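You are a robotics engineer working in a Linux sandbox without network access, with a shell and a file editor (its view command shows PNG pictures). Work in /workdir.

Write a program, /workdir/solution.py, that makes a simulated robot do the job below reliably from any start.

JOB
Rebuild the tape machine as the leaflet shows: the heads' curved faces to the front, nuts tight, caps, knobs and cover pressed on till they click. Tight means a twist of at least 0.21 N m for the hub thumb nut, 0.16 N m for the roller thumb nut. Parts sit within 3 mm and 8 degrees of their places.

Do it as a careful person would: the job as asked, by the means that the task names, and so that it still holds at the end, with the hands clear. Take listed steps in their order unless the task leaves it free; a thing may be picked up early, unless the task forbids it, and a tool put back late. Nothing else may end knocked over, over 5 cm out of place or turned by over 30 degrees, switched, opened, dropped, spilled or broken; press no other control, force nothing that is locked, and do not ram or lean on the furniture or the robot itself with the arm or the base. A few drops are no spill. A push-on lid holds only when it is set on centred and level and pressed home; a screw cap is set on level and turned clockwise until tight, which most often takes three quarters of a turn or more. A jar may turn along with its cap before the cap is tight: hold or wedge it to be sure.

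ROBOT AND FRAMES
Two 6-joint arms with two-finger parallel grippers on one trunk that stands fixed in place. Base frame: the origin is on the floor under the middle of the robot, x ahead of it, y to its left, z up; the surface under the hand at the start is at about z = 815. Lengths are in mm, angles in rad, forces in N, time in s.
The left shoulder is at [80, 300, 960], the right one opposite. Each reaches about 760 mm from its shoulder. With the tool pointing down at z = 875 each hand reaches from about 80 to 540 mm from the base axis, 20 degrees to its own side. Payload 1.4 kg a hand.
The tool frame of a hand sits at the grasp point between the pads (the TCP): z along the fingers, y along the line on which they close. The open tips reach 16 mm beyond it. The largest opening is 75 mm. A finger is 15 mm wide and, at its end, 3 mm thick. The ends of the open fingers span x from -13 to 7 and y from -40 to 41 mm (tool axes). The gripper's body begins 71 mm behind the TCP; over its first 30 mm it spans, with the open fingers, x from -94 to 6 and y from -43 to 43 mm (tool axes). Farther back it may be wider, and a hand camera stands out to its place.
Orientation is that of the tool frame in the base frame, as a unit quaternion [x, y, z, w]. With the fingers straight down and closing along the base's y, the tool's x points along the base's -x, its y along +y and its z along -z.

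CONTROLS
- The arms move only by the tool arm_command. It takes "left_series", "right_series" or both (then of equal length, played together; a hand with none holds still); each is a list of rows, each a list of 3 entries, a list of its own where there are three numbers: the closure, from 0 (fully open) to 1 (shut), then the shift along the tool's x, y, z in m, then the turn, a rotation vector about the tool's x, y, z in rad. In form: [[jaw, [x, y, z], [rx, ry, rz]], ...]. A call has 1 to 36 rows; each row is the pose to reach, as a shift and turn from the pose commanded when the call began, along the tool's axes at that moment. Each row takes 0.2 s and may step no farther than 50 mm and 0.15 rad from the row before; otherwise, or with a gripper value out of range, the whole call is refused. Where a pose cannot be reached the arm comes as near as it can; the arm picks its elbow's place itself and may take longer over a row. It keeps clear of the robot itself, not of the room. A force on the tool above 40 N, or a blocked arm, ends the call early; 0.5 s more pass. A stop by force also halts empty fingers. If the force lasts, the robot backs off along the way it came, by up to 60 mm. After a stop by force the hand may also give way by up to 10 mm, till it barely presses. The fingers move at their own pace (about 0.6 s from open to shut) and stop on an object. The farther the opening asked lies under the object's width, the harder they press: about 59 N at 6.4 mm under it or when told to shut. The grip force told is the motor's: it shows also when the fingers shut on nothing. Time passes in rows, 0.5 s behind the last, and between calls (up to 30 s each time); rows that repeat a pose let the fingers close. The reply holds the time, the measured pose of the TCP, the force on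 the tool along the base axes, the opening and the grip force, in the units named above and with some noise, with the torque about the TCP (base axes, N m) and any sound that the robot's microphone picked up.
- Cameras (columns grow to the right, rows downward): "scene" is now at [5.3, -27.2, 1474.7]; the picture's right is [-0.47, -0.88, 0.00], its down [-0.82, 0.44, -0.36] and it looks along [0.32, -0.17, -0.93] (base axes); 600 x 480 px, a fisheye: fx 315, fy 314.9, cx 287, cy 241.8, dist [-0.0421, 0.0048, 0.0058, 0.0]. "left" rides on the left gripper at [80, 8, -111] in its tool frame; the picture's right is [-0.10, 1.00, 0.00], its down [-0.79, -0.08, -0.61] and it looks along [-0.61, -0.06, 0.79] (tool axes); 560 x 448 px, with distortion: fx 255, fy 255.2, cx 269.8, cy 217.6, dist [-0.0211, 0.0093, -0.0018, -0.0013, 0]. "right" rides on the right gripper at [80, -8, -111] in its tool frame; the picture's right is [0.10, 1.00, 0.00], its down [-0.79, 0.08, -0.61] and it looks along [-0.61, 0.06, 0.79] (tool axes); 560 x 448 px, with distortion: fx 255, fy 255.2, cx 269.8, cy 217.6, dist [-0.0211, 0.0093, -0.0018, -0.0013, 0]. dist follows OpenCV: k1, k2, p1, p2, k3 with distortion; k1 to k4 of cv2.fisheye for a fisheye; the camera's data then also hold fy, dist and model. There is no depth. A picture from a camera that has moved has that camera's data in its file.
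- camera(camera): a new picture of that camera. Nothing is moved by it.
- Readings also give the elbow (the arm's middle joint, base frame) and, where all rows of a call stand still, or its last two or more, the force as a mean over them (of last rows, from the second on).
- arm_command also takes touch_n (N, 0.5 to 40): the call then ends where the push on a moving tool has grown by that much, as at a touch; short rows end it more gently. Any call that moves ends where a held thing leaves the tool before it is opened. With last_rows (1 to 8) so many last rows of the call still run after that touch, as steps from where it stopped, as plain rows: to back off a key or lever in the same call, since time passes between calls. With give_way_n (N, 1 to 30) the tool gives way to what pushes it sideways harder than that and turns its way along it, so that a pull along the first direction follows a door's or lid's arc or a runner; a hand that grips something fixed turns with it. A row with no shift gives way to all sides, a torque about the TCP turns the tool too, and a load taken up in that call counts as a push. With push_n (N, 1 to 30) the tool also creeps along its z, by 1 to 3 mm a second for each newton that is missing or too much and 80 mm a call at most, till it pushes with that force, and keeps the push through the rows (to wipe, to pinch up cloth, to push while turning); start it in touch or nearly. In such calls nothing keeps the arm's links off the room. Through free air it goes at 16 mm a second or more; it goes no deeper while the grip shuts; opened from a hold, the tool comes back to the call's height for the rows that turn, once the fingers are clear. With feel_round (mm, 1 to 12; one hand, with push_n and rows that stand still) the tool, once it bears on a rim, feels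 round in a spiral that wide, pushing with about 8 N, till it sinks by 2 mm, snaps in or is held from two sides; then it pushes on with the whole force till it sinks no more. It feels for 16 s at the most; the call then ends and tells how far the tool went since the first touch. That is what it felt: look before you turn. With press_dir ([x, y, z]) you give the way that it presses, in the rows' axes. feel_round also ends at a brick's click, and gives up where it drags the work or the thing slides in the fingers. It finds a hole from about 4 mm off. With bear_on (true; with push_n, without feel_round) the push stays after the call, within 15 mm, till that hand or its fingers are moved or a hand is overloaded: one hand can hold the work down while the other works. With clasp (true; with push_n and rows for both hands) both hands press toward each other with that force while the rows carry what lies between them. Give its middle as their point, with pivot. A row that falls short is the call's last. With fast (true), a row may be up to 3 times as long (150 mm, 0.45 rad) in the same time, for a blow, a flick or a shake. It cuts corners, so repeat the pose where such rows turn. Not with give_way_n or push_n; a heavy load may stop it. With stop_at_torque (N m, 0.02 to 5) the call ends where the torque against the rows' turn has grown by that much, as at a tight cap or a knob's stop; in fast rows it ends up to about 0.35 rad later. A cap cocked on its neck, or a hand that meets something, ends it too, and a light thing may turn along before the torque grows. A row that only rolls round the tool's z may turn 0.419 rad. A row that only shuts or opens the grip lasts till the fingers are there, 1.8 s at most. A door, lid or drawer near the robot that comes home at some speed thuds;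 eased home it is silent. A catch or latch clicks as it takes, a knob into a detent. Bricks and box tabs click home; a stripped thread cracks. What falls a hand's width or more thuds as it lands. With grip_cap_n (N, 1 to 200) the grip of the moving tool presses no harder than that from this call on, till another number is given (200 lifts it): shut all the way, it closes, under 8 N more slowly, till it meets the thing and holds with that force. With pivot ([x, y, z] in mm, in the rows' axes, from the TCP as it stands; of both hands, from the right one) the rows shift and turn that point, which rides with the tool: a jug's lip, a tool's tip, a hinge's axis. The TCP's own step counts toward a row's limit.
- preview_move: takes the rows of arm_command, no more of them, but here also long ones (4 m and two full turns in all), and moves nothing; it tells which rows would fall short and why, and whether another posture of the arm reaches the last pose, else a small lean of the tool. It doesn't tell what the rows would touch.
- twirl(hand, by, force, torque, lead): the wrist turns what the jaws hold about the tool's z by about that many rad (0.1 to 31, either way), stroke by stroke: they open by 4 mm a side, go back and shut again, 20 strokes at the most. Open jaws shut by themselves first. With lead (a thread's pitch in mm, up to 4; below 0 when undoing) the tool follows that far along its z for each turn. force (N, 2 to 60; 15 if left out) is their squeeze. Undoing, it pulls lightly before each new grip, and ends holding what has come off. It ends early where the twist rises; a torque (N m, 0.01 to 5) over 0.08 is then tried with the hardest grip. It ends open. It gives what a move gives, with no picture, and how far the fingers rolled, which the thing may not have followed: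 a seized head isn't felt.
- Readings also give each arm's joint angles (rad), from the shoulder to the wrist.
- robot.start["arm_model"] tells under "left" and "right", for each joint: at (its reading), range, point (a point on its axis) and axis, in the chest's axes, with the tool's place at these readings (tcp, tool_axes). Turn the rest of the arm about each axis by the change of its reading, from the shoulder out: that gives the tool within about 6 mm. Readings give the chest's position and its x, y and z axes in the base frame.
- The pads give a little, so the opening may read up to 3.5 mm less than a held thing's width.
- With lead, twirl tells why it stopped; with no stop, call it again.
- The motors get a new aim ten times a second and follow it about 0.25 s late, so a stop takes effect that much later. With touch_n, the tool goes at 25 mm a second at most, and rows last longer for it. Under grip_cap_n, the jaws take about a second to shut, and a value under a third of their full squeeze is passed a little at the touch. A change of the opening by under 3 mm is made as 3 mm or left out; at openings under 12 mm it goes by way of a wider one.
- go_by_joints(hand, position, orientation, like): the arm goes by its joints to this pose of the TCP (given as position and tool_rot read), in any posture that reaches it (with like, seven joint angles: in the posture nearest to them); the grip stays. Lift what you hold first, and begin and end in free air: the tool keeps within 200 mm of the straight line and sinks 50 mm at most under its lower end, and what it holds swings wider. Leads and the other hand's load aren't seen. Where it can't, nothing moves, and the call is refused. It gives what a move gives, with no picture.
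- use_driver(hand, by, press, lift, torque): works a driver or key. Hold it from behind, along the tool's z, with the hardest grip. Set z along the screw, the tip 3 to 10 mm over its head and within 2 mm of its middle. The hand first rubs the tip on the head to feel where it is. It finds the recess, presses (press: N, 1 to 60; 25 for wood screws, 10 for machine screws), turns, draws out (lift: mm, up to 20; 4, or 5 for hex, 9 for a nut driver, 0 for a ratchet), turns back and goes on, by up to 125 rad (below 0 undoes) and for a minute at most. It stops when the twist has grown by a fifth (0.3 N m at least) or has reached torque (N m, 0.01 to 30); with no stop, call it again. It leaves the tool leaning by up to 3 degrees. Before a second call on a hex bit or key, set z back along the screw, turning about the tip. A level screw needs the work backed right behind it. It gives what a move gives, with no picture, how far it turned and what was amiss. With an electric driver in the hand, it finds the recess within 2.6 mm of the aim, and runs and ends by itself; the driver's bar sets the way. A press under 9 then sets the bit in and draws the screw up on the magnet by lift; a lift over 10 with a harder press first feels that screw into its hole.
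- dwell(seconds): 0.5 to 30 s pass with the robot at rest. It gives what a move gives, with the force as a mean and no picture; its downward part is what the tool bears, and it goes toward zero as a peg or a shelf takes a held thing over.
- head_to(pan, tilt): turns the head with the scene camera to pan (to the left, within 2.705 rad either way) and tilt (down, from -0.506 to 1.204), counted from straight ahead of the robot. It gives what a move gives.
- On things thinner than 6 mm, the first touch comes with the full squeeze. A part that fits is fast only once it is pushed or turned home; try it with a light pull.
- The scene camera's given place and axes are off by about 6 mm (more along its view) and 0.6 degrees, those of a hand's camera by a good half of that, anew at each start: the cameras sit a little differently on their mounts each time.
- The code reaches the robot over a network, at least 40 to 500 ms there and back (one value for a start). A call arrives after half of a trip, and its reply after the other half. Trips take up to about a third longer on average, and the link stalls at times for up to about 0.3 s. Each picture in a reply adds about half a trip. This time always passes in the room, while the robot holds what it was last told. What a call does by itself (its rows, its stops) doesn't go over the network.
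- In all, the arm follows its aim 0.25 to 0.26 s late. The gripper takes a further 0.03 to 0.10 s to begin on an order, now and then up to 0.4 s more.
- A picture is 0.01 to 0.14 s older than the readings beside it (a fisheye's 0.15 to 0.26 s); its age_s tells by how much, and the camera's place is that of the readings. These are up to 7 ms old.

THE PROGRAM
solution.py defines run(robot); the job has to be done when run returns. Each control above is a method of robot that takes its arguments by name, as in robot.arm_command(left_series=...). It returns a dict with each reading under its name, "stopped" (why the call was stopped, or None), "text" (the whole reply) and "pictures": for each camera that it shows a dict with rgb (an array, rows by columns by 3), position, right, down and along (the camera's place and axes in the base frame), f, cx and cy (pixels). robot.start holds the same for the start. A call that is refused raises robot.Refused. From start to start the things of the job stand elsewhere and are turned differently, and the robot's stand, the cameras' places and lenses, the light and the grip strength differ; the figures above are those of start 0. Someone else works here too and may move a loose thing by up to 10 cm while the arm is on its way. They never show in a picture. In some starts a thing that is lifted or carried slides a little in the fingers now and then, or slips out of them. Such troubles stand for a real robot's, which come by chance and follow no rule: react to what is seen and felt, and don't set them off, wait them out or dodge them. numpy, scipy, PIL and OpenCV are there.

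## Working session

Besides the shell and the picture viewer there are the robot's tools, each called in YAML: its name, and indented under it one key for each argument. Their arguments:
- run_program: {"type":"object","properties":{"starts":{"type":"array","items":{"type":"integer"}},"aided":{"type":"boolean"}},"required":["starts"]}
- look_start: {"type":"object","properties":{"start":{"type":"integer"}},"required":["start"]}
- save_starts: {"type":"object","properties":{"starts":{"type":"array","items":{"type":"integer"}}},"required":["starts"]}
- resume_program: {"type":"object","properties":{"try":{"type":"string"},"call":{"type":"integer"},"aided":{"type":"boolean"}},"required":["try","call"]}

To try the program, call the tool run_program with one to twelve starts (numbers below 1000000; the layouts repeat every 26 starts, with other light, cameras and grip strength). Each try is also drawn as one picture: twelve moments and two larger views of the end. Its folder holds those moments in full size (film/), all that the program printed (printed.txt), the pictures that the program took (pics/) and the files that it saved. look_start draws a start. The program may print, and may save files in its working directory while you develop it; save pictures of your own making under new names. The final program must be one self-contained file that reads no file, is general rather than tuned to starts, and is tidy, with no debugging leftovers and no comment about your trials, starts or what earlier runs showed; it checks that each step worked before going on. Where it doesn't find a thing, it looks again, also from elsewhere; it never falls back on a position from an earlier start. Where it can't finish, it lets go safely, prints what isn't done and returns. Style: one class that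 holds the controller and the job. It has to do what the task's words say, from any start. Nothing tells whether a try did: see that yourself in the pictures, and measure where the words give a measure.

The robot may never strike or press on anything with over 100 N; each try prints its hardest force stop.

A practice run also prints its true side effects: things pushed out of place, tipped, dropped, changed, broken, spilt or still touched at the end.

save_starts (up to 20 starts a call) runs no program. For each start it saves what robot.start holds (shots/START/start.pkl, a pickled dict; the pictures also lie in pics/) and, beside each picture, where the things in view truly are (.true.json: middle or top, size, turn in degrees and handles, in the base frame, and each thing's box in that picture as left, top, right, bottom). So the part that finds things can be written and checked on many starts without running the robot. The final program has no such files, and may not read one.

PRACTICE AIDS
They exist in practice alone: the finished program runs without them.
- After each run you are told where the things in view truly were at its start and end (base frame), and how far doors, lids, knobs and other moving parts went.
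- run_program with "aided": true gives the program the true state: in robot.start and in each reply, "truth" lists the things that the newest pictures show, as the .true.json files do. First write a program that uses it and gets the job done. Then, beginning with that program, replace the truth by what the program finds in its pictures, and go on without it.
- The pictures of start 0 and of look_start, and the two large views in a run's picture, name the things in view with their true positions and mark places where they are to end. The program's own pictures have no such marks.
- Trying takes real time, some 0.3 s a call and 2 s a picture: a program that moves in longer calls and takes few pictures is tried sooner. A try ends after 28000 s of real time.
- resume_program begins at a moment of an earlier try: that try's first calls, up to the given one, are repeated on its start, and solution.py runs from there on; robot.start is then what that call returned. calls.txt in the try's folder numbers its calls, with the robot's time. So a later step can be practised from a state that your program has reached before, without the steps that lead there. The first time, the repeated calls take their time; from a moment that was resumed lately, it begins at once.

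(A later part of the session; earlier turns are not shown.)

```bash
cd /workdir/dev; cat src/70_act.py | tail -n +251; cat e8.py ec.py ed.py
```

```text
        self.use(arm)
        self.put_down(arm, put.frame)

    # ------------------------------------------------------------------------------------------------ fitting one part

    def carrying(self, arm, seat, spot, heights):
        """Joint angles that bring the held part's foot to heights over a spot of its seat."""
        return angles_for(arm, arm.bias @ pose(vectors(*spot, heights)) @ seat @ inverse(arm.load.in_hand))

    def peck(self, arm, seat, touches, spot, level, lift):
        """Lift the held part, set it down on a spot of a level, and add to the touches where its foot has come to rest.

        Each joint comes from the same side every time, so that its friction leaves much the same lag, which is
        allowed for from then on.
        """
        path = self.carrying(arm, seat, spot, level + np.r_[lift, np.linspace(lift / 2, -PECK_DEPTH, 5)])
        path[0] -= 0.0015 * lift * np.where(path[-1] < path[0] - 0.002, -1, 1)
        clear = max(0, level + lift / 2 - (inverse(arm.bias) @ self.aimed(arm) @ arm.load.in_hand - seat)[2, 3])
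        self.follow(arm, np.array([angles_for(arm, raised(self.aimed(arm), clear)), path[0]]), 25, path[1:])
        landed = (self.held_pose(arm) - seat)[:3, 3]
        arm.bias = pose((*np.clip(spot - landed[:2], -3.5, 3.5) / (1.2 + len(touches) ** 0.7), 0)) @ arm.bias
        touches.append(landed)
        say('  peck',np.array(spot),landed,round(level,1),arm.force[2]) #DBG

    def seek_hole(self, arm, seat, touches, middle, doubt, lift, tries):
        """Peck at the likeliest spots till the held part sinks in.  Each touch on top rules out the spot where it was."""
        offsets = SEARCH_SPOTS - middle
        for _ in range(tries):
            chances = (1 + np.einsum("xyi,ij,xyj->xy", offsets, np.linalg.inv(doubt), offsets) / 4) ** -3
            top = top_level(touches)
            for touch in touches:
                near = np.exp(-(np.linalg.norm(SEARCH_SPOTS - touch[:2], axis=2) / 1.2) ** 4)
                chances *= 0.02 + near if touch[2] < top - SUNK_IN else 1 - 0.9 * near
            self.peck(arm, seat, touches, SEARCH_SPOTS.reshape(-1, 2)[np.argmax(gaussian_filter(chances, 3.5))], top, lift)
            if touches[-1][2] < top - SUNK_IN:
                return True
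        return False

    def thread_on(self, arm, seat, attempt):
        """Feel for the post with the held part, and return whether it has gone on.

        The first touch is made beside the post's middle, to feel its height.  The camera judges distance worst: what
        the height was out by moves the guess along its line of sight, and the doubt is longest along that line.
        """
        part, entry, touches, error = arm.load, entry_height(seat), [], 0.0
        view = self.look(arm)
        if self.measure_held(view, part) < 0.45 or np.linalg.norm(to_twist(inverse(seat) @ self.held_pose(arm))[3:]) > 0.6:
            raise Trouble(f"the {part.kind.name} does not sit well in the fingers")
        sight = unit((view.tool @ part.in_hand - view.pose)[:3, 3])
        self.note_bias(arm)
        self.peck(arm, seat, touches, 6 * (np.array([1, 0]) if part.kind.box else (-1) ** attempt * unit(view.tool[:2, 1])), entry, 9)
        if touches[0][2] > entry - 6.5:
            middle = sight[:2] * (0.25 + 0.49 * (entry - touches[0][2])) / max(np.hypot(*sight[:2]), 0.5)
            doubt = (0.8 ** 2 * np.eye(2) + 0.7 ** 2 * np.outer(sight[:2], sight[:2])) * (1 + attempt)
            if not self.seek_hole(arm, seat, touches, middle, doubt, 9, 11):
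                return False
            error = top_level(touches) - entry
            say('  IN',part.kind.name,len(touches),'sight',sight,'across',unit(view.tool[:2,1]),'middle',middle,'landed',touches[-1],'top',round(error,2)) #DBG
        elif np.hypot(*touches[0][:2]) > 3.5:
            return False
        correction = pose((*-touches[-1][:2] * (part.kind is not COVER), -error))
        part.in_hand = inverse(self.tool(arm)) @ correction @ self.held_pose(arm)
        return True

    def slide_down(self, arm, seat):
        """Take the held part down its post; where it catches on a shoulder, feel for the way over that.

        Returns the height that it has got to.
        """
        landed = (self.held_pose(arm) - seat)[:3, 3] * UP
        for _ in range(5):
            aim = max(landed[2] - 26, -8)
            self.follow(arm, self.carrying(arm, seat, landed[:2] / 2, np.array([aim])), 6)
            landed = (self.held_pose(arm) - seat)[:3, 3]
            say('  home',landed,arm.force) #DBG
            if landed[2] > max(aim + 7, 3.3 if arm.load.kind is COVER else 11):
                touches = [landed]
                found = self.seek_hole(arm, seat, touches, np.zeros(2), np.eye(2), 3, 6)
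                landed = touches[-1]
                if not found:
                    break
            elif aim < -4:
                break
        return landed[2]

    def set_on_post(self, arm, seat):
        """Carry the held part to its seat and leave it there, as far down as it goes.  Caps and knobs are pressed on."""
        part, kind, entry = arm.load, arm.load.kind, entry_height(seat)
        frame = self.best_seating(arm, inverse(part.in_hand), arm.width, kind, seat, self.solids()).frame
        self.clicked = False
        for attempt in range(3):
            self.travel(arm, raised(frame @ inverse(part.in_hand), entry + 12))
            if self.thread_on(arm, frame, attempt) and (kind.fit == "screw" or self.slide_down(arm, frame) < entry - 5):
                break
            self.move_straight(arm, raised(self.relaxed(arm), entry + 22 - (self.held_pose(arm) - seat)[2, 3]), 15, wait=False)
        else:
            raise Trouble(f"the {kind.name} did not go onto its post")
        part.seat, frame = seat, raised(frame, (self.held_pose(arm) - seat)[2, 3])
        if kind.fit == "click" and not kind.box:
            self.bear_down(arm, frame[:3, 3] + kind.height / 2 * UP, np.inf)
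        self.let_go(arm, part, frame)

    def turning_arc(self, kind, seat):
        """The hand that can turn a nut farthest in one stroke, and its tool's poses along that stroke."""
        headings, solids, best = -np.arange(0, 4 * np.pi, ARC_STEP), self.solids(), (-np.inf, None, None)
        solids = [solid for solid in solids if np.hypot(*(solid[:2] - seat[:2, 3])) > 3 or solid[7] < seat[2, 3] + 1]
        for arm in self.arms.values():
            for pitch in PITCHES[3:]:
                tools = seat @ holds(kind, headings, pitch, STYLES[0])[0]
                angles = angles_for(arm, tools)
                free = (joint_room(arm, angles) > 0.12) & (joint_room(arm, angles_for(arm, raised(tools, 35))) > 0.03)
                if free.any():
                    free[free] = self.clearance(arm, angles[free], kind.grip + 12, solids) > 2
                ends = np.flatnonzero(np.diff(np.r_[False, free, False])).reshape(-1, 2)
                for first, last in ends:
                    score = min((last - first) * ARC_STEP, 2.7) * (1 - 0.3 * abs(pitch)) * (1 + 0.15 * (arm is self.working))
                    spare = max(0, (last - first - 54) // 2)
                    if score > best[0]:
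                        best = (score, arm, tools[first + spare:last - spare])
        if best[0] < 0.2:
            raise Trouble("no hand can turn the nut")
        return best[1:]

    def twist_felt(self, arm, seat):
        """The torque on the hand about an upright axis."""
        lever = self.deck[:3, :3] @ (self.tool(arm) - seat)[:3, 3] / 1000
        return (arm.moment + np.cross(lever, arm.force))[2]

    def tighten(self, part):
        """Turn a nut clockwise, stroke by stroke, and return whether it has come tight.

        The strokes are brisk while the nut stands high, then watchful, and once the twist rises they are cut into
        small steps till it is well over the mark.
        """
        kind, seat = part.kind, part.seat
        arm, arc = self.turning_arc(kind, seat)
        height, at, lead = (part.pose - seat)[2, 3], len(arc) // 2, ARC_STEP * kind.pitch / (2 * np.pi)
        say('  arc',arm.hand,len(arc)*ARC_STEP,np.arccos(-arc[0,2,2]).round(2),height.round(1)) #DBG
        self.use(arm)
        arm.jaw = kind.grip + 12
        self.travel(arm, raised(arc[at], height + 18))
        self.look(arm)
        self.settle(arm, raised(arc[at], height + 16), 1.5)
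        self.shift(arm, raised(arc[at], height), wait=False)
        arc = inverse(arm.offset) @ arc
        self.set_jaw(arm, 0)
        free, wary, firm, turned = [0.06], 0, 0, 0.0
        while firm < 8 and turned < 70 and abs(arm.opening - kind.grip + 1) < 4:
            brisk = not wary and height - len(arc) * lead > 1.2
            if at == len(arc) - 1:
                at = 0
                self.set_jaw(arm, kind.grip + 12, wait=False)
                self.follow(arm, angles_for(arm, raised(arc[::-1], height)), 56, wait=False, fast=True)
                self.set_jaw(arm, 0, wait=not brisk, fast=True)
            last = min(at + 2, len(arc) - 1) if wary else len(arc) - 1
            path = angles_for(arm, raised(arc[at + 1:last + 1], height - (3 if turned < 4 else 1)))
            if brisk:
                self.follow(arm, path, 56, fast=True)
            elif wary:
                self.follow(arm, path, 28)
            elif self.follow(arm, path, 28, may_stop=True, stop_at_torque=0.35):
                wary, last = 4, at + np.argmin(np.abs(wrap(heading_of(arc[at:]) - heading_of(true_tool(arm, arm.angles)))))
            twist = self.twist_felt(arm, seat) - np.median(free)
            if not wary:
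                free.append(twist + np.median(free))
            wary = 4 if twist > 0.17 else max(wary - 1, 0)
            firm = firm + (4 if twist > 0.42 else 1) if twist > 1.5 * kind.torque else 0
            turned, height, at = turned + (last - at) * ARC_STEP, max(0, height - (last - at) * lead), last
            part.pose = raised(seat, height)
            say('  turn',round(turned,1),'h',round(height,1),'twist',twist.round(2),np.median(free).round(2),(self.tool(arm)-arm.offset@arc[at])[:3,3].round(1),arm.opening,wary) #DBG
        self.let_go(arm, part, part.pose)
        return self.sits_home(arm, part) and firm >= 8

    @staticmethod
    def bearing(arm, angles, point):
        """How far beyond these angles the joints must be told to go for the tool to bear down on a point with 1 N."""
        tools = true_tool(arm, angles + np.vstack([np.zeros(6), 1e-5 * np.eye(6)]))
        moves = carried(tools[1:] @ inverse(tools[0]), point[None])[:, 0] - point
        return -moves[:, 2] / 1e-5 / 1000 / JOINT_STIFFNESS

    def bear_down(self, arm, point, leeway):
        """Press down on a point, harder and harder, till it clicks or the tool has slid by the leeway; then ease off."""
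        angles, start, last = arm_angles(arm, arm.aim), self.aimed(arm), 0
        push = self.bearing(arm, angles, point)
        for force in (13, 20, 26, 31, 36, 41, 46):
            stopped = self.follow(arm, angles + np.outer(np.linspace(last, force, 5)[1:], push), 10, may_stop=True)
            last, slid = force, np.linalg.norm((self.tool(arm) - inverse(arm.bias) @ start)[:2, 3])
            say('  push',force,(self.tool(arm)-inverse(arm.bias)@start)[:3,3].round(1),arm.force,stopped,self.clicked) #DBG
            if self.clicked or stopped or slid > leeway:
                break
        self.follow(arm, np.linspace(arm_angles(arm, arm.aim), arm.angles, 8)[1:], 25)

    def press_home(self, part):
        """Press on a part's top with the shut fingers, and return whether it has clicked."""
        top, solids = part.pose[:3, 3] + part.kind.height * UP, self.solids(without=part)
        heading, pitch = (a.ravel() for a in np.meshgrid(HEADINGS, np.arange(-3, 8) / 10))
        corners = vectors(np.interp(pitch, (-0.1, 0.1), (-5, 5.5)), 0, FINGER_TIP)
        tools = pose(top, tool_axes(heading, pitch)) @ pose(-corners)
        options = []
        for arm in self.arms.values():
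            costs = self.rate(arm, tools, np.tile(15 * UP, (len(tools), 1)), 0, solids) + 2 * (arm is not self.working)
            for i in np.argsort(costs)[:60]:
                angles = angles_for(arm, tools[i])
                pressing = angles + 38 * self.bearing(arm, angles, top)
                options.append((costs[i] + max(3 - min(joint_room(arm, pressing) * 100, body_room(arm, pressing)), 0), arm, tools[i]))
        cost, arm, tool = min(options, key=lambda option: option[0])
        self.use(arm)
        arm.jaw = 0
        self.travel(arm, raised(tool, 12))
        self.look(arm)
        self.settle(arm, raised(tool, 10), 1.5)
        self.shift(arm, tool, wait=False)
        self.bear_down(arm, top, (part.kind.box or [part.kind.radius])[0] - 3)
        self.move_straight(arm, raised(self.relaxed(arm), 30), 15)
        return self.sits_home(arm, part) and self.clicked
def experiment(robot):
    global print,LIMIT
    real=print; print=lambda *a:None; LIMIT=2600
    J=TapeMachineJob(robot); set_layout(J,robot); J.get_ready(); J.clear_awkward_parts(); dump(J,'ready'); say('READY',robot.t,J.layout[0],report(J)); bad=[]
    for name,places,height in LEAFLET_STEPS:
        if any(places==b or name=='head cover' and abs(b[0][0]+43)<1 for b in bad): continue
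        try: J.do_step(name,places,height)
        except Exception as e:
            say('FAILED',name,e if isinstance(e,Trouble) else traceback.format_exc()); real('FAILED',name,str(e)[:60]); bad.append(places)
            with suppress(Exception): J.recover(None)
    for a in J.arms.values(): J.park(a)
    J.look_with_head(np.arctan2(*J.deck[1::-1,3]),1.0); say('END',robot.t)
def check(J,part):
    t=truth_of(J,J.robot,part.kind.name,(part.pose if part.seat is None else part.seat)[:3,3]); return '' if t is None else f'T{t[0].round()} {t[2]}'
TapeMachineJob.check=check
def report(J):
    n,d,T=J.layout; out=[]; used=set()
    for name,x,y,yaw in T:
        if name not in KINDS: continue
        c=np.array([x,y])-d; e,j=min((np.linalg.norm(p.pose[:2,3]-c),j) for j,p in enumerate(J.parts)); p=J.parts[j]
        if e>25: out.append(f"MISS {name}{c.astype(int)}"); continue
        used.add(j)
        if p.kind.name!=name: out.append(f"{name}->{p.kind.name}")
        elif e>12: out.append(f"off {name} {e:.0f}")
    return '; '.join(out+[f'EXTRA {p.kind.name}{p.pose[:2,3].astype(int)}' for j,p in enumerate(J.parts) if j not in used])
def set_layout(J,robot):
    T=robot.start['truth']
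    n=max(LAYOUTS,key=lambda n:sum(any(t['name']==u[0] and abs(t['centre'][0]-u[1])+abs(t['centre'][1]-u[2])<4 for u in LAYOUTS[n][1]) for t in T))
    d,T=LAYOUTS[n]; d=np.array((d[0]-1,d[1]-3)); J.true_deck=np.r_[d,815.]; J.layout=(n,d,T)
"""tiny edit helpers: from ed import *"""
import os
def _f(f): return f if os.path.exists(f) else f'/workdir/dev/src/{f}.py'
def sub(f,a,b,n=1):
    f=_f(f); s=open(f).read(); assert s.count(a)>=1,('missing',f,a[:60]); assert n==0 or s.count(a)==n,('count',s.count(a),a[:60]); open(f,'w').write(s.replace(a,b))
def span(f,a,z,b):
    f=_f(f); s=open(f).read(); i=s.index(a); j=s.index(z,i+1) if z else len(s); open(f,'w').write(s[:i]+b+s[j:])
```

```bash
cd /workdir/dev; cat src/50_class.py
```

```text
class TapeMachineJob:
    """The controller of both arms and the job they do."""

    def __init__(self, robot):
        self.robot = robot
        self.arms = {hand: self.describe_arm(hand) for hand in HANDS}
        self.parts, self.lost = [], set()
        self.fixtures = machine_solids() + [block(0, 0, 2000, 2000, TABLE - 100, TABLE)]
        self.table = self.fixtures[-1]
        self.deck = self.shelf = self.working = self.spots = self.sharpness = self.surveyed = self.bare_panel = None
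        self.clicked = False
        self.note_readings(robot.start)
        for arm in self.arms.values():
            arm.aim = arm.told = arm.reading

    # ------------------------------------------------------------------------------------------------------ readings

    def describe_arm(self, hand):
        start = self.robot.start
        model = start["arm_model"][hand]
        used = [0, 1, 3, 4, 5, 6]
        points = np.array(model["point"])[used] + start["chest position"]
        axes = unit(np.array(model["axis"])[used])
        tool = pose(np.add(model["tcp"], start["chest position"]),
                    Rotation.from_matrix(np.transpose(model["tool_axes"])).as_matrix())
        wrist = points[4] + axes[4] * ((points[5] - points[4]) @ axes[4])
        arm = Record(hand=hand, side=1 if hand == "left" else -1, foot=np.r_[points[0, :2], points[1, 2]],
                     shoulder=np.linalg.norm((points[1] - points[0])[:2]),
                     links=np.linalg.norm(np.diff([*points[1:4], wrist], axis=0), axis=1),
                     hand_offset=(tool[:3, 3] - wrist) @ tool[:3, :3], mount=from_twist(CAMERA_MOUNTS[hand]),
                     base=pose((0, 0, -PANEL_HEIGHT)), errors=0 * ARM_ERRORS, spread=np.diag(ARM_ERRORS ** 2),
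                     sightings=[], finger_sightings=[], offset=np.eye(4), jaw=FULL_OPENING, load=None, width=0.0,
                     rows=[], bias=np.eye(4), fell_short=False, viewpoints=None, last_view=None)
        senses = np.sign([axes[0, 2], 1, 1, 1, axes[4] @ np.cross(axes[3], points[3] - wrist), -axes[5] @ tool[:3, 2]])
        ends = np.array(model["range"])[used].T - np.array(model["at"])[used]
        arm.limits = np.sort(arm_angles(arm, tool) + senses * ends, axis=0)
        arm.limits[0, 2] = STRAIGHTEST_ELBOW
        return arm

    def note_readings(self, reply):
        for hand, arm in self.arms.items():
            arm.reading = pose(reply[hand + "_position"], Rotation.from_quat(reply[hand + "_tool_rot"]).as_matrix())
            arm.angles = arm_angles(arm, arm.reading)
            arm.opening = reply[hand + "_gripper_width"]
            arm.force, arm.moment = np.array(reply[hand + "_contact_force"]), np.array(reply[hand + "_moment"])
        self.clicked |= any(sound in reply["text"].partition("heard")[2] for sound in ("snap", "click"))
        return reply

    @staticmethod
    def tool(arm):
        return arm.offset @ true_tool(arm, arm.angles)

    @staticmethod
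    def aimed(arm):
        """Where the tool would truly be if the arm stood just as it was last told."""
        return true_tool(arm, arm_angles(arm, arm.aim))

    @staticmethod
    def relaxed(arm):
        """The pose to ask for to take all strain off the arm."""
        return true_tool(arm, arm.angles)

    def distance_to(self, arm, goal):
        return np.linalg.norm((goal - self.tool(arm))[:3, 3])

    def holder(self):
        return next((arm for arm in self.arms.values() if arm.load), None)

    def held_pose(self, arm):
        return self.tool(arm) @ arm.load.in_hand

    @staticmethod
    def load_points(arm):
        return arm.load and carried(arm.load.in_hand, part_hull(arm.load.kind))

    # -------------------------------------------------------------------------------------------------------- motion

    def send(self, arm, aims, wait=True, may_stop=False, **options):
        """Play poses of the base frame, one a row.  Without wait they are kept back, to go out with the next ones.

        Returns whether the robot stopped short of their end.
        """
        arm.rows += [(float(1 - arm.jaw / FULL_OPENING), aim) for aim in aims]
        arm.aim = aims[-1]
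        while wait and arm.rows:
            twists = to_twist(inverse(arm.told) @ np.array([aim for _, aim in arm.rows[:36]]))
            count = np.argmax(np.r_[np.linalg.norm(twists[:, 3:], axis=1), np.inf] > 2.95)
            rows, arm.rows = arm.rows[:count], arm.rows[count:]
            series = [[jaw, (twist[:3] / 1000).tolist(), twist[3:].tolist()] for (jaw, _), twist in zip(rows, twists)]
            try:
                reply = self.note_readings(self.robot.arm_command(**{arm.hand + "_series": series}, **options))
            except self.robot.Refused as refusal:
                arm.rows, arm.aim = [], arm.told
                raise Trouble(f"a move was refused: {refusal}")
            arm.told = rows[-1][1]
            arm.fell_short |= "out of reach" in reply["text"]
            if "out of reach" in reply["text"]: say('  SHORT',reply["text"].partition("the arm can:")[2].split('\n')[0]) #DBG
            if reply["stopped"]:
                arm.rows, arm.aim, arm.told = [], arm.reading, arm.reading
                if may_stop:
                    return True
                raise Trouble(reply["stopped"])
        return False

    def follow(self, arm, path, pace=45.0, ending=(), **options):
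        """Run through joint angles, given close together, at up to pace mm a row, easing in and out.

        The ending holds joint angles for rows that follow as they are.
        """
        aims = np.concatenate([[arm.aim], arm_frames(arm, within_reach(arm, path))[0]])
        steps = to_twist(inverse(aims[:-1]) @ aims[1:])
        costs = np.maximum(np.linalg.norm(steps[:, :3], axis=1) / pace,
                           np.linalg.norm(steps[:, 3:], axis=1) / np.minimum(0.4 if options.get("fast") else 0.14, pace / 200))
        covered = np.r_[0, np.cumsum(costs + 1e-9)]
        speeds = np.r_[0.5, np.ones(max(0, int(np.ceil(covered[-1] - 1.35)))), 0.6, 0.25]
        marks = np.interp(np.cumsum(speeds) / speeds.sum() * covered[-1], covered, np.arange(len(covered)))
        index = np.minimum(marks.astype(int), len(steps) - 1)
        rows = aims[index] @ from_twist(steps[index] * (marks - index)[:, None])
        return self.send(arm, np.concatenate([rows, arm_frames(arm, within_reach(arm, np.reshape(ending, (-1, 6))))[0]]), **options)

    def move_straight(self, arm, goal, pace=25.0, shake=False, **options):
        """With shake, a dying shake at the end frees the joints from their friction."""
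        path = angles_for(arm, between(self.aimed(arm), goal, np.linspace(0.1, 1, 10)))
        ending = path[-1] + np.outer([1.5, 1.5, -1.1, -1.1, 0.8, 0.8, -0.5, -0.5, 0.25, 0], DITHER) if shake else ()
        return self.follow(arm, path, pace, ending, **options)

    def note_bias(self, arm):
        """Note by how much the arm's aim lies off its tool, while that stands in free air."""
        arm.bias = self.aimed(arm) @ inverse(self.tool(arm))

    def shift(self, arm, goal, pace=12.0, **options):
        """Move by as much as the tool truly is from a goal."""
        self.note_bias(arm)
        return self.move_straight(arm, arm.bias @ goal, pace, **options)

    def settle(self, arm, goal, tolerance):
        """Bring the tool to a pose in free air, exactly above all in x and y."""
        for attempt in range(4):
            miss = (goal - self.tool(arm))[:3, 3]
            say('    settle',miss) #DBG
            if np.hypot(*miss[:2]) < tolerance and abs(miss[2]) < 4 or attempt == 3:
                return
            self.shift(arm, between(self.tool(arm), goal, 0.8 if attempt else 1.0), shake=True)

    def set_jaw(self, arm, opening, **options):
        arm.jaw = float(np.clip(opening, 0, FULL_OPENING))
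        return self.send(arm, np.array([arm.aim] * 2), **options)

    @staticmethod
    def parking_angles(arm):
        return arm_angles(arm, pose(arm.foot + about(2, 1.45 * arm.side) @ (250, 0, 35), tool_axes(1.45 * arm.side, 0)))

    # ------------------------------------------------------------------------------------------ pictures, calibration

    def take_picture(self, camera):
        picture = self.robot.camera(camera=camera)["pictures"][camera]
        axes = Rotation.from_matrix(np.transpose([picture["right"], picture["down"], picture["along"]])).as_matrix()
        image = np.asarray(picture["rgb"], np.float32)
        return Record(image=image, told=pose(picture["position"], axes), hidden=np.zeros(image.shape[:2], np.uint8),
                      focal=np.array([picture["f"], picture.get("fy", picture["f"])]),
                      centre=np.array([picture["cx"], picture["cy"]]), fisheye=picture.get("model") == "fisheye",
                      distortion=np.array(picture.get("dist", np.zeros(5)), float), located=False, doubt=np.full(3, 10.0), arm=None)

    @staticmethod
    def camera_pose(arm, angles, errors):
        return true_tool(arm, angles, errors) @ true_mount(arm, errors[..., 16:22])

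    def camera_slopes(self, arm, angles):
        """The camera's poses at these readings, and how each moves with each of the arm's errors."""
        nudges = np.vstack([0 * ARM_ERRORS, np.diag(ARM_ERRORS * 1e-3)])
        poses = self.camera_pose(arm, angles[:, None], arm.errors + nudges)
        slopes = to_twist(inverse(poses[:, :1]) @ poses[:, 1:]) / (ARM_ERRORS * 1e-3)[:, None]
        return poses[:, 0], np.swapaxes(slopes, 1, 2)

    @staticmethod
    def play_spread(slopes):
        by_play = slopes[..., 6:12] * JOINT_PLAY
        return by_play @ np.swapaxes(by_play, -1, -2) + np.diag([0.2] * 3 + [0.0007] * 3) ** 2

    def calibrate(self, arm):
        """Fit the arm's errors to all the camera poses that the deck has shown."""
        angles, seen, spreads = (np.reshape([sighting[i] for sighting in arm.sightings], (-1, *shape))
                                 for i, shape in enumerate([(6,), (4, 4), (6, 6)]))
        for _ in range(3):
            poses, slopes = self.camera_slopes(arm, angles)
            misses = to_twist(inverse(poses) @ seen)
            weights = np.linalg.inv(spreads + self.play_spread(slopes))
            weights /= 1 + (np.einsum("ni,nij,nj->n", misses, weights, misses) * (len(angles) > 6) / 40)[:, None, None]
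            information = np.diag(ARM_ERRORS ** -2.0) + np.einsum("nia,nij,njb->ab", slopes, weights, slopes)
            pull = np.einsum("nia,nij,nj->a", slopes, weights, misses) - arm.errors / ARM_ERRORS ** 2
            if arm.finger_sightings:
                mounts, spreads_of_mounts = zip(*arm.finger_sightings)
                weight = np.linalg.inv(np.mean(spreads_of_mounts, 0) + np.diag([0.3] * 3 + [0.002] * 3) ** 2)
                information[16:22, 16:22] += weight
                pull[16:22] += weight @ (np.median(mounts, 0) - arm.errors[16:22])
            arm.spread = np.linalg.inv(information)
            arm.errors = arm.errors + arm.spread @ pull

    def locate(self, view, spread):
        """Correct a view's pose by the deck's edges.  Returns the fit, or None where too little of the deck shows."""
        def deck_for(twist):
            return view.pose @ inverse(from_twist(twist)) @ inverse(view.pose)

        edges, fit = deck_edges(view.pose[:3, 3]), None
        edges = edges[unblocked(edges[:, :3], view.pose[:3, 3], self.solids(fixed=False), 2)]
        if np.sqrt(np.trace(spread[3:, 3:])) + np.sqrt(np.trace(spread[:3, :3])) / 400 < 0.03:
            fit = fit_edges(view, lambda eye: edges, deck_for, spread * 4)
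        if fit is None or fit.seen > 60 and fit.share < 0.6:
            wider = spread + np.diag([2.5] * 3 + [0.006] * 3) ** 2
            fit = fit_edges(view, lambda eye: edges, deck_for, wider * 4, search_edges(view, edges, deck_for, wider))
        fit = fit if fit.hits >= 50 and fit.share >= 0.6 else None
        if fit:
            view.pose = view.pose @ from_twist(fit.values)
        ahead = view.pose[:3, :3] @ np.c_[np.eye(3), np.cross(np.eye(3), 140 * UP).T]
        view.doubt = np.sqrt(np.diag(ahead @ (fit.spread if fit else spread * 4) @ ahead.T))
        view.located = bool(fit) and (view.fisheye or view.doubt.max() < 0.8)
        return fit

    def sight_fingers(self, arm, view):
        """Learn from the fingers' outlines how the camera sits on its hand."""
        view.pose = np.eye(4)
        edges = finger_edges(arm.opening)
        fit = fit_edges(view, lambda eye: edges, lambda errors: inverse(true_mount(arm, errors)),
                        np.diag(ARM_ERRORS[16:22] * 1.3) ** 2, arm.errors[16:22], reaches=(14, 10, 6, 4, 2, 2))
        if fit.share > 0.7:
            arm.finger_sightings.append((fit.values, fit.spread))
            self.calibrate(arm)

    def look(self, arm):
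        """A picture from a hand, with the camera's and the tool's true poses."""
        view = self.take_picture(arm.hand)
        angles = arm_angles(arm, view.told @ inverse(arm.mount))
        if arm.load is None and arm.opening > 30 and len(arm.finger_sightings) < 5:
            self.sight_fingers(arm, view)
        (camera,), (slopes,) = self.camera_slopes(arm, angles[None])
        view.arm, view.pose, view.tool = arm, arm.offset @ camera, arm.offset @ true_tool(arm, angles)
        view.hidden = outlines(view, [carried(view.tool, body) for body in gripper_bodies(arm.opening)], 3)
        if arm.load:
            hull = carried(view.tool @ arm.load.in_hand, part_hull(arm.load.kind))
            view.hidden |= outlines(view, [np.vstack([hull, hull - 6 * UP])], 6)
        expected = view.pose
        fit = self.locate(view, slopes @ arm.spread @ slopes.T + self.play_spread(slopes))
        if fit:
            view.tool = view.pose @ inverse(expected) @ view.tool
            arm.sightings.append((angles, view.pose, np.linalg.inv(fit.information + np.diag([1e-3] * 3 + [10] * 3))))
            self.calibrate(arm)
        view.angles, view.fit, arm.offset, arm.last_view = angles, fit, view.tool @ inverse(true_tool(arm, angles)), view
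        return view

    def look_with_head(self, pan, tilt):
        self.note_readings(self.robot.head_to(pan=float(pan), tilt=float(tilt)))
        self.note_readings(self.robot.dwell(seconds=0.5))
        view = self.take_picture("scene")
        view.pose = view.told if self.deck is None else inverse(self.deck) @ view.told
        return view

    def find_deck(self):
        """Look about for the machine and make its frame the frame of all work."""
        pattern = np.full((76, 116, 3), (55, 100, 140), np.float32)
        for colour, x, y, deep, wide in (((130, 80, 55), 0, 0, 125, 200), ((170, 168, 155), 0, 0, 125, 188),
                                         ((170, 125, 25), -40, 0, 17, 50), ((235, 230, 190), 60, 0, 15, 55)):
            pattern[round(38 + (x - deep) / 4):round(38 + (x + deep) / 4),
                    round(58 + (y - wide) / 4):round(58 + (y + wide) / 4)] = colour
        for pan, tilt in ((0, 0.95), (0.5, 0.95), (-0.5, 0.95), (0, 0.6)):
            view = self.look_with_head(pan, tilt)
            grid, matches = plan_grid((0, -800), (1000, 800), 4, PANEL_HEIGHT), []
            for turn in np.arange(-0.6, 0.61, 0.04):
                points = grid @ about(2, turn).T
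                match = cv2.matchTemplate(sample(view.image, project(view, points)), pattern, cv2.TM_CCOEFF_NORMED)
                row, column = np.unravel_index(np.argmax(match), match.shape)
                matches.append((match.max(), pose(points[row + 38, column + 58], about(2, turn))))
            view.pose = inverse(max(matches, key=lambda match: match[0])[1]) @ view.told
            if self.locate(view, np.diag([8] * 3 + [0.015] * 3) ** 2):
                deck = view.told @ inverse(view.pose)
                self.deck = pose((*deck[:2, 3], PANEL_HEIGHT), about(2, heading_of(deck)))
                for arm in self.arms.values():
                    arm.base = inverse(self.deck)
                base = inverse(self.deck)
                self.shelf = block(*base[:2, 3], 163, 420, 778 - PANEL_HEIGHT, 855 - PANEL_HEIGHT, heading_of(base))
                self.fixtures.append(self.shelf)
                return view
        raise Trouble("the tape machine was not found")
```

```bash
cd /workdir/dev; cat src/55_see.py
```

```text
    # ------------------------------------------------------------------------------------------- what is on the table

    @staticmethod
    def sought(part):
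        """Whether a part is told by its colours.  Those on the machine, and those known to have fallen, go by their edges."""
        return part.in_hand is None and part.seat is None and part.pose[2, 3] < TABLE + 30 and (part.suspect or part.kind is part.kind.upright)

    def blockers(self, view):
        """All that may hide a loose part in a picture."""
        solids = [solid for solid in self.fixtures if solid[7] > TABLE] + [
            solid for part in self.parts if part.in_hand is None and not self.sought(part) for solid in part_solids(part.kind, part.pose)]
        for arm in self.arms.values():
            joints = carried(arm.base, arm_frames(arm, arm.angles)[1])
            hand = carried(self.tool(arm), np.array([(-20, 0, -25), (-45, 0, -90), (60, 0, -115)], float))
            for x, y, z in np.vstack([*np.linspace(joints[:-1], joints[1:], 4), hand]):
                if np.linalg.norm((x, y, z) - view.pose[:3, 3]) > 220 or arm is not view.arm:
                    solids.append(block(x, y, 60, 60, z - 55, z + 55))
        return solids

    def observe(self, view):
        """Bring the list of things on the table up to date with a picture.  Returns those that it shows."""
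        if not read_colours(view, self.table, self.blockers(view)):
            return []
        eye, reach, shown = view.pose[:3, 3], view.focal[0] * (4.0 if view.fisheye else 2.2), []
        ranges = np.linalg.norm(self.spots - eye, axis=1)
        clear = (sample(view.depth, project(view, self.spots + 10 * UP)) > ranges - 10) & (ranges < reach)
        self.sharpness = np.maximum(self.sharpness, clear * view.focal[0] / ranges)
        self.surveyed |= self.sharpness > 0.25
        loose = [part for part in self.parts if self.sought(part)]
        fallen = [shape for kind in KINDS.values() if kind in self.lost and self.wanted(kind) for shape in FALLEN[kind]]
        for matches in find_parts(view, self.spots[ranges < reach], [*KINDS.values(), *fallen]):
            best = max(matches, key=lambda match: match.score)
            gaps = [apart(part, best) for part in loose]
            part = loose[np.argmin(gaps)] if min(gaps, default=1) < 1 else new_part(best.kind, best.pose, bool(self.lost))
            matches = matches if part.suspect else matches[:len(KINDS)]
            for match in matches:
                match.share = match.score > 0.3 * best.score and self.fit_standing(view, part, match.pose, (3, 3, 1, 0.15), match.kind).share
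                match.worth = max(match.score / best.score, 0) + 1.5 * match.share
            matches.sort(key=lambda match: match.worth)
            known = part in self.parts and part.kind.upright is matches[-1].kind.upright
            if matches[-1].share < (0.3 if known else 0.5) or part in shown or not self.on_table(best.pose[:3, 3], 20):
                continue
            shown.append(part)
            if part not in self.parts:
                self.parts.append(part)
            distance = np.linalg.norm(best.pose[:3, 3] - eye)
            sharpness = best.shown / best.whole * view.focal[0] / distance
            by_kind = {match.kind.upright: match for match in matches}
            for kind, match in by_kind.items():
                part.votes[kind] = part.votes.get(kind, 0) + sharpness ** 3 * match.worth
            match = by_kind[max(by_kind, key=lambda kind: part.votes[kind] * (1 if self.wanted(kind) else 0.75))]
            sharpness *= (best.shown / best.whole) ** 2 * (1 if view.located or distance < 260 else 0.3)
            if sharpness > 0.6 * part.sharpness or match.kind.upright is not part.kind.upright:
                part.kind, part.pose, part.sharpness = match.kind, match.pose, max(sharpness, part.sharpness)
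        for part in loose:
            distance = np.linalg.norm(part.pose[:3, 3] - eye)
            if part not in shown and view.focal[0] / distance > min(0.7, part.sharpness):
                spots = project(view, carried(part.pose, FACES[part.kind][:, :3]))
                visible = sample(view.open.astype(np.float32), spots) > 0.9
                if visible.mean() > 0.5 and sample(view.explained, spots)[visible].mean() > 0.8:
                    self.forget(part, lost=False)
        return shown

    def wanted(self, kind):
        """How many parts of a kind have still to be fitted."""
        return COUNTS[kind.name] - sum(part.kind is kind.upright and part.seated for part in self.parts)

    def forget(self, part, *frames, lost=True):
        """Give up a part's place; all round it, and round other poses, wants looking at again.  What is lost may have fallen."""
        if lost:
            self.lost.add(part.kind.upright)
        self.parts = [other for other in self.parts if other is not part]
        for frame in frames or [part.pose]:
            self.sharpness[np.linalg.norm((self.spots - frame[:3, 3])[:, :2], axis=1) < 150] = 0

    def survey_with_head(self):
        for arm in self.arms.values():
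            self.park(arm)
        views = [self.look_with_head(np.arctan2(*self.deck[1::-1, 3]) / 2 + pan, 0.95) for pan in (-0.45, 0.45, 0)]
        for view in views:
            self.locate(view, np.diag([8] * 3 + [0.015] * 3) ** 2)
        if self.spots is None:
            readable = [view for view in views if read_colours(view, self.table, self.blockers(view))]
            self.table, solids = find_furnishings(readable, self.shelf)
            self.fixtures += solids
            spots = plan_grid((-400, -800), (500, 800), 4, TABLE).reshape(-1, 3)
            spots = spots[self.on_table(spots, 6) & (self.reaches(spots).min(0) < 800)]
            self.spots = spots[distances(spots + 10 * UP, self.fixtures, 8) > 4]
            self.sharpness, self.surveyed = np.zeros(len(self.spots)), np.zeros(len(self.spots), bool)
            self.bare_panel = panel_tones(views[-1])
        for view in views:
            self.observe(view)
        return views[-1]

    def search_panel(self, view, kind):
        """Look closely for a lost part where the panel has changed since the start and no known part stands."""
        change = panel_tones(view) - self.bare_panel
        change = cv2.GaussianBlur(np.linalg.norm(change - np.median(change, (0, 1)), axis=-1), (0, 0), 2.5)
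        known = outlines(view, [carried(part.pose, part_hull(part.kind)) for part in self.parts if part.in_hand is None], 3)
        change[sample(known, project(view, PANEL_GRID)) > 0] = 0
        while change.max() > 0.25 and len(self.loose_parts(kind)) < self.wanted(kind):
            near = np.linalg.norm(PANEL_GRID - PANEL_GRID.reshape(-1, 3)[np.argmax(change)], axis=-1) < 2 * kind.radius + 10
            part = new_part(kind, pose(np.average(PANEL_GRID[near], 0, change[near] ** 2) * (1, 1, 0)), True)
            say('  panel',change.max().round(2),part.pose[:2,3].round()) #DBG
            self.parts.append(part)
            if self.examine(part) < 0.55:
                self.parts.remove(part)
            change[near] = 0

    def in_doubt(self, part):
        return part.suspect and part.kind.upright in self.lost and part.seat is None

    def examine(self, part):
        """Tell from close pictures how a part lies that may have fallen.  Returns the share of its edges that shows."""
        kind, rounds = part.kind.upright, []
        guesses = [(shape, axes) for shape in (kind, *FALLEN[kind]) for axes in about(2, np.arange(12 if shape.box else 1) * np.pi / 6)]
        for _ in range(3):
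            view = self.look_at(part)
            if self.sought(part):
                self.observe(view)
            if part not in self.parts or part.kind.upright is not kind:
                return 0.0
            spreads, places = (4, 4, np.clip(view.doubt[2], 0.4, 3.0), 0.15), part.pose[:3, 3] + 6 * NEIGHBOURS
            rounds.append([max((self.fit_standing(view, part, pose(place, axes), spreads, shape) for place in places),
                               key=lambda fit: fit.merit) for shape, axes in guesses])
            best = np.argmax(np.sum([[fit.merit for fit in fits] for fits in rounds], 0) * [1 + 0.1 * (shape is kind) for shape, _ in guesses])
            fit = max((fits[best] for fits in rounds), key=lambda fit: fit.merit)
            part.kind, part.pose = guesses[best][0], pose((*fit.pose[:2, 3], part.pose[2, 3]), fit.pose[:3, :3])
            say('  examine',view.call,view.located,kind.name,part.kind.attitude[2,:3].round().astype(int),part.pose[:3,3].round(),heading_of(part.pose).round(1),rounds[-1][best].hits,rounds[-1][best].seen,self.check(part)) #DBG
        part.suspect, part.sharpness = False, max(part.sharpness, 0.6)
        return np.mean(sorted(fits[best].share for fits in rounds)[1:])

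    def on_table(self, points, margin):
        x, y, yaw, deep, wide = self.table[:5]
        return (np.abs((points - (x, y, 0)) @ about(2, yaw))[..., :2] < (deep - margin, wide - margin)).all(-1)

    def viewpoints(self, arm):
        """Joint angles at which a hand stands in free air with its camera looking down."""
        if arm.viewpoints is None:
            swing, bend, rise, pitch, yaw, roll = np.random.default_rng(0).uniform(
                (-1.1, 0, 0.1, -0.5, -0.5, -1.95), (1.1, 1, 0.9, 1.1, 0.5, 1.95), (9000, 6)).T
            elbow = 0.45 + 1.7 * bend ** 2
            angles = vectors(swing, np.pi / 2 - rise - elbow / 2, elbow, rise - elbow / 2 - np.pi / 2 - pitch, yaw, roll)
            tools = true_tool(arm, angles)
            angles = angles[(joint_room(arm, angles) > 0.08) & (arm.side * carried(self.deck, tools[:, :3, 3])[:, 1] > -120)
                            & (tools[:, 2, 3] > 65) & (tools[:, 2, 3] < 330) & ((tools @ arm.mount)[:, 2, 2] < -0.35)]
            arm.viewpoints = angles[self.clearance(arm, angles, FULL_OPENING, self.fixtures, most=40) > 22][:2500]
        return arm.viewpoints

    def look_for(self, points, wanted=0.0, arms=None):
        """Take the picture that adds most to the sharpness, in pixels per mm, with which points have been seen."""
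        options = []
        for arm in arms or self.arms.values():
            angles, view, load = self.viewpoints(arm), arm.last_view, self.load_points(arm)
            opening = arm.opening if arm.load else FULL_OPENING
            cameras = self.camera_pose(arm, angles, arm.errors)
            eyes, lens = cameras[:, None, :3, 3], Record(**{**vars(view), "pose": np.eye(4)})
            lens.hidden = outlines(lens, [carried(inverse(arm.mount), body) for body in gripper_bodies(opening) + [load] * bool(arm.load)], 15)
            lens.hidden[:20] = lens.hidden[:, :20] = lens.hidden[:, -20:] = 1
            seen = in_sight(lens, carried(inverse(cameras), points)) & unblocked(points, eyes, self.walls(), 4)
            sharpness = np.minimum(view.focal[0] / np.linalg.norm(points - eyes, axis=-1), 1.2) * unit(eyes - points)[..., 2] ** 0.3
            gains = (seen * np.maximum(sharpness - wanted, 0)).sum(1)
            gains *= 1 + 0.3 * in_sight(lens, carried(inverse(cameras), DECK_CORNERS)).mean(1) + 0.1 * (arm is self.working)
            best = np.argsort(-gains)[:300]
            best = best[np.argmax(self.clearance(arm, angles[best], opening, self.solids(), load, 20) > 15)]
            options.append((gains[best], arm, best))
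        _, arm, index = max(options, key=lambda option: option[0])
        angles, arm.viewpoints = arm.viewpoints[index], np.delete(arm.viewpoints, index, 0)
        self.use(arm)
        arm.jaw = 0 if arm.load else FULL_OPENING
        self.travel(arm, true_tool(arm, angles))
        return self.look(arm)

    def survey_with_hands(self):
        """Look once at what has been seen worst."""
        urgent = np.flatnonzero(self.sharpness < 0.2)
        chosen = np.r_[urgent[::1 + len(urgent) // 250], np.arange(0, len(self.spots), 1 + len(self.spots) // 150)]
        self.observe(self.look_for(self.spots[chosen] + 12 * UP, self.sharpness[chosen]))

    def look_at(self, part, arm=None):
        return self.look_for(carried(part.pose, part_hull(part.kind)[::5] * (1, 1, 0.5) + part.kind.height / 2 * UP), arms=arm and [arm])

    def loose_parts(self, *kinds):
        """The parts of some kinds that are still to be fitted: first those that are or were in hand, then the best seen."""
        return sorted((part for part in self.parts if part.kind.upright in kinds and not part.seated),
                      key=lambda part: (part.in_hand is None, not part.handled, -part.sharpness))

    def take_stock(self, *kinds):
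        """Look about till enough parts of these kinds are known.  Things of which there are too many are looked at first."""
        inspected = []
        for attempt in range(40):
            missing = [kind.name for kind in kinds if len(self.loose_parts(kind)) < self.wanted(kind)]
            if not missing:
                return
            say('  search',missing,attempt,(self.sharpness<0.2).sum()) #DBG
            doubtful = [part for part in self.loose_parts(*KINDS.values()) if part not in inspected and part.seat is None
                        and len(self.loose_parts(part.kind.upright)) > self.wanted(part.kind)]
            if attempt % 13 == (0 if len(kinds) == 1 else 12):
                if attempt:
                    self.sharpness *= 0.3
                    self.lost.update(KINDS[name] for name in missing)
                view = self.survey_with_head()
                for kind in kinds:
                    if kind in self.lost:
                        self.search_panel(view, kind)
            elif doubtful:
                inspected.append(min(doubtful, key=lambda part: part.sharpness))
                self.observe(self.look_at(inspected[-1]))
            else:
                self.survey_with_hands()
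        if not all(self.loose_parts(kind) for kind in kinds):
            raise Trouble(f"no {missing[0]} was found")
```

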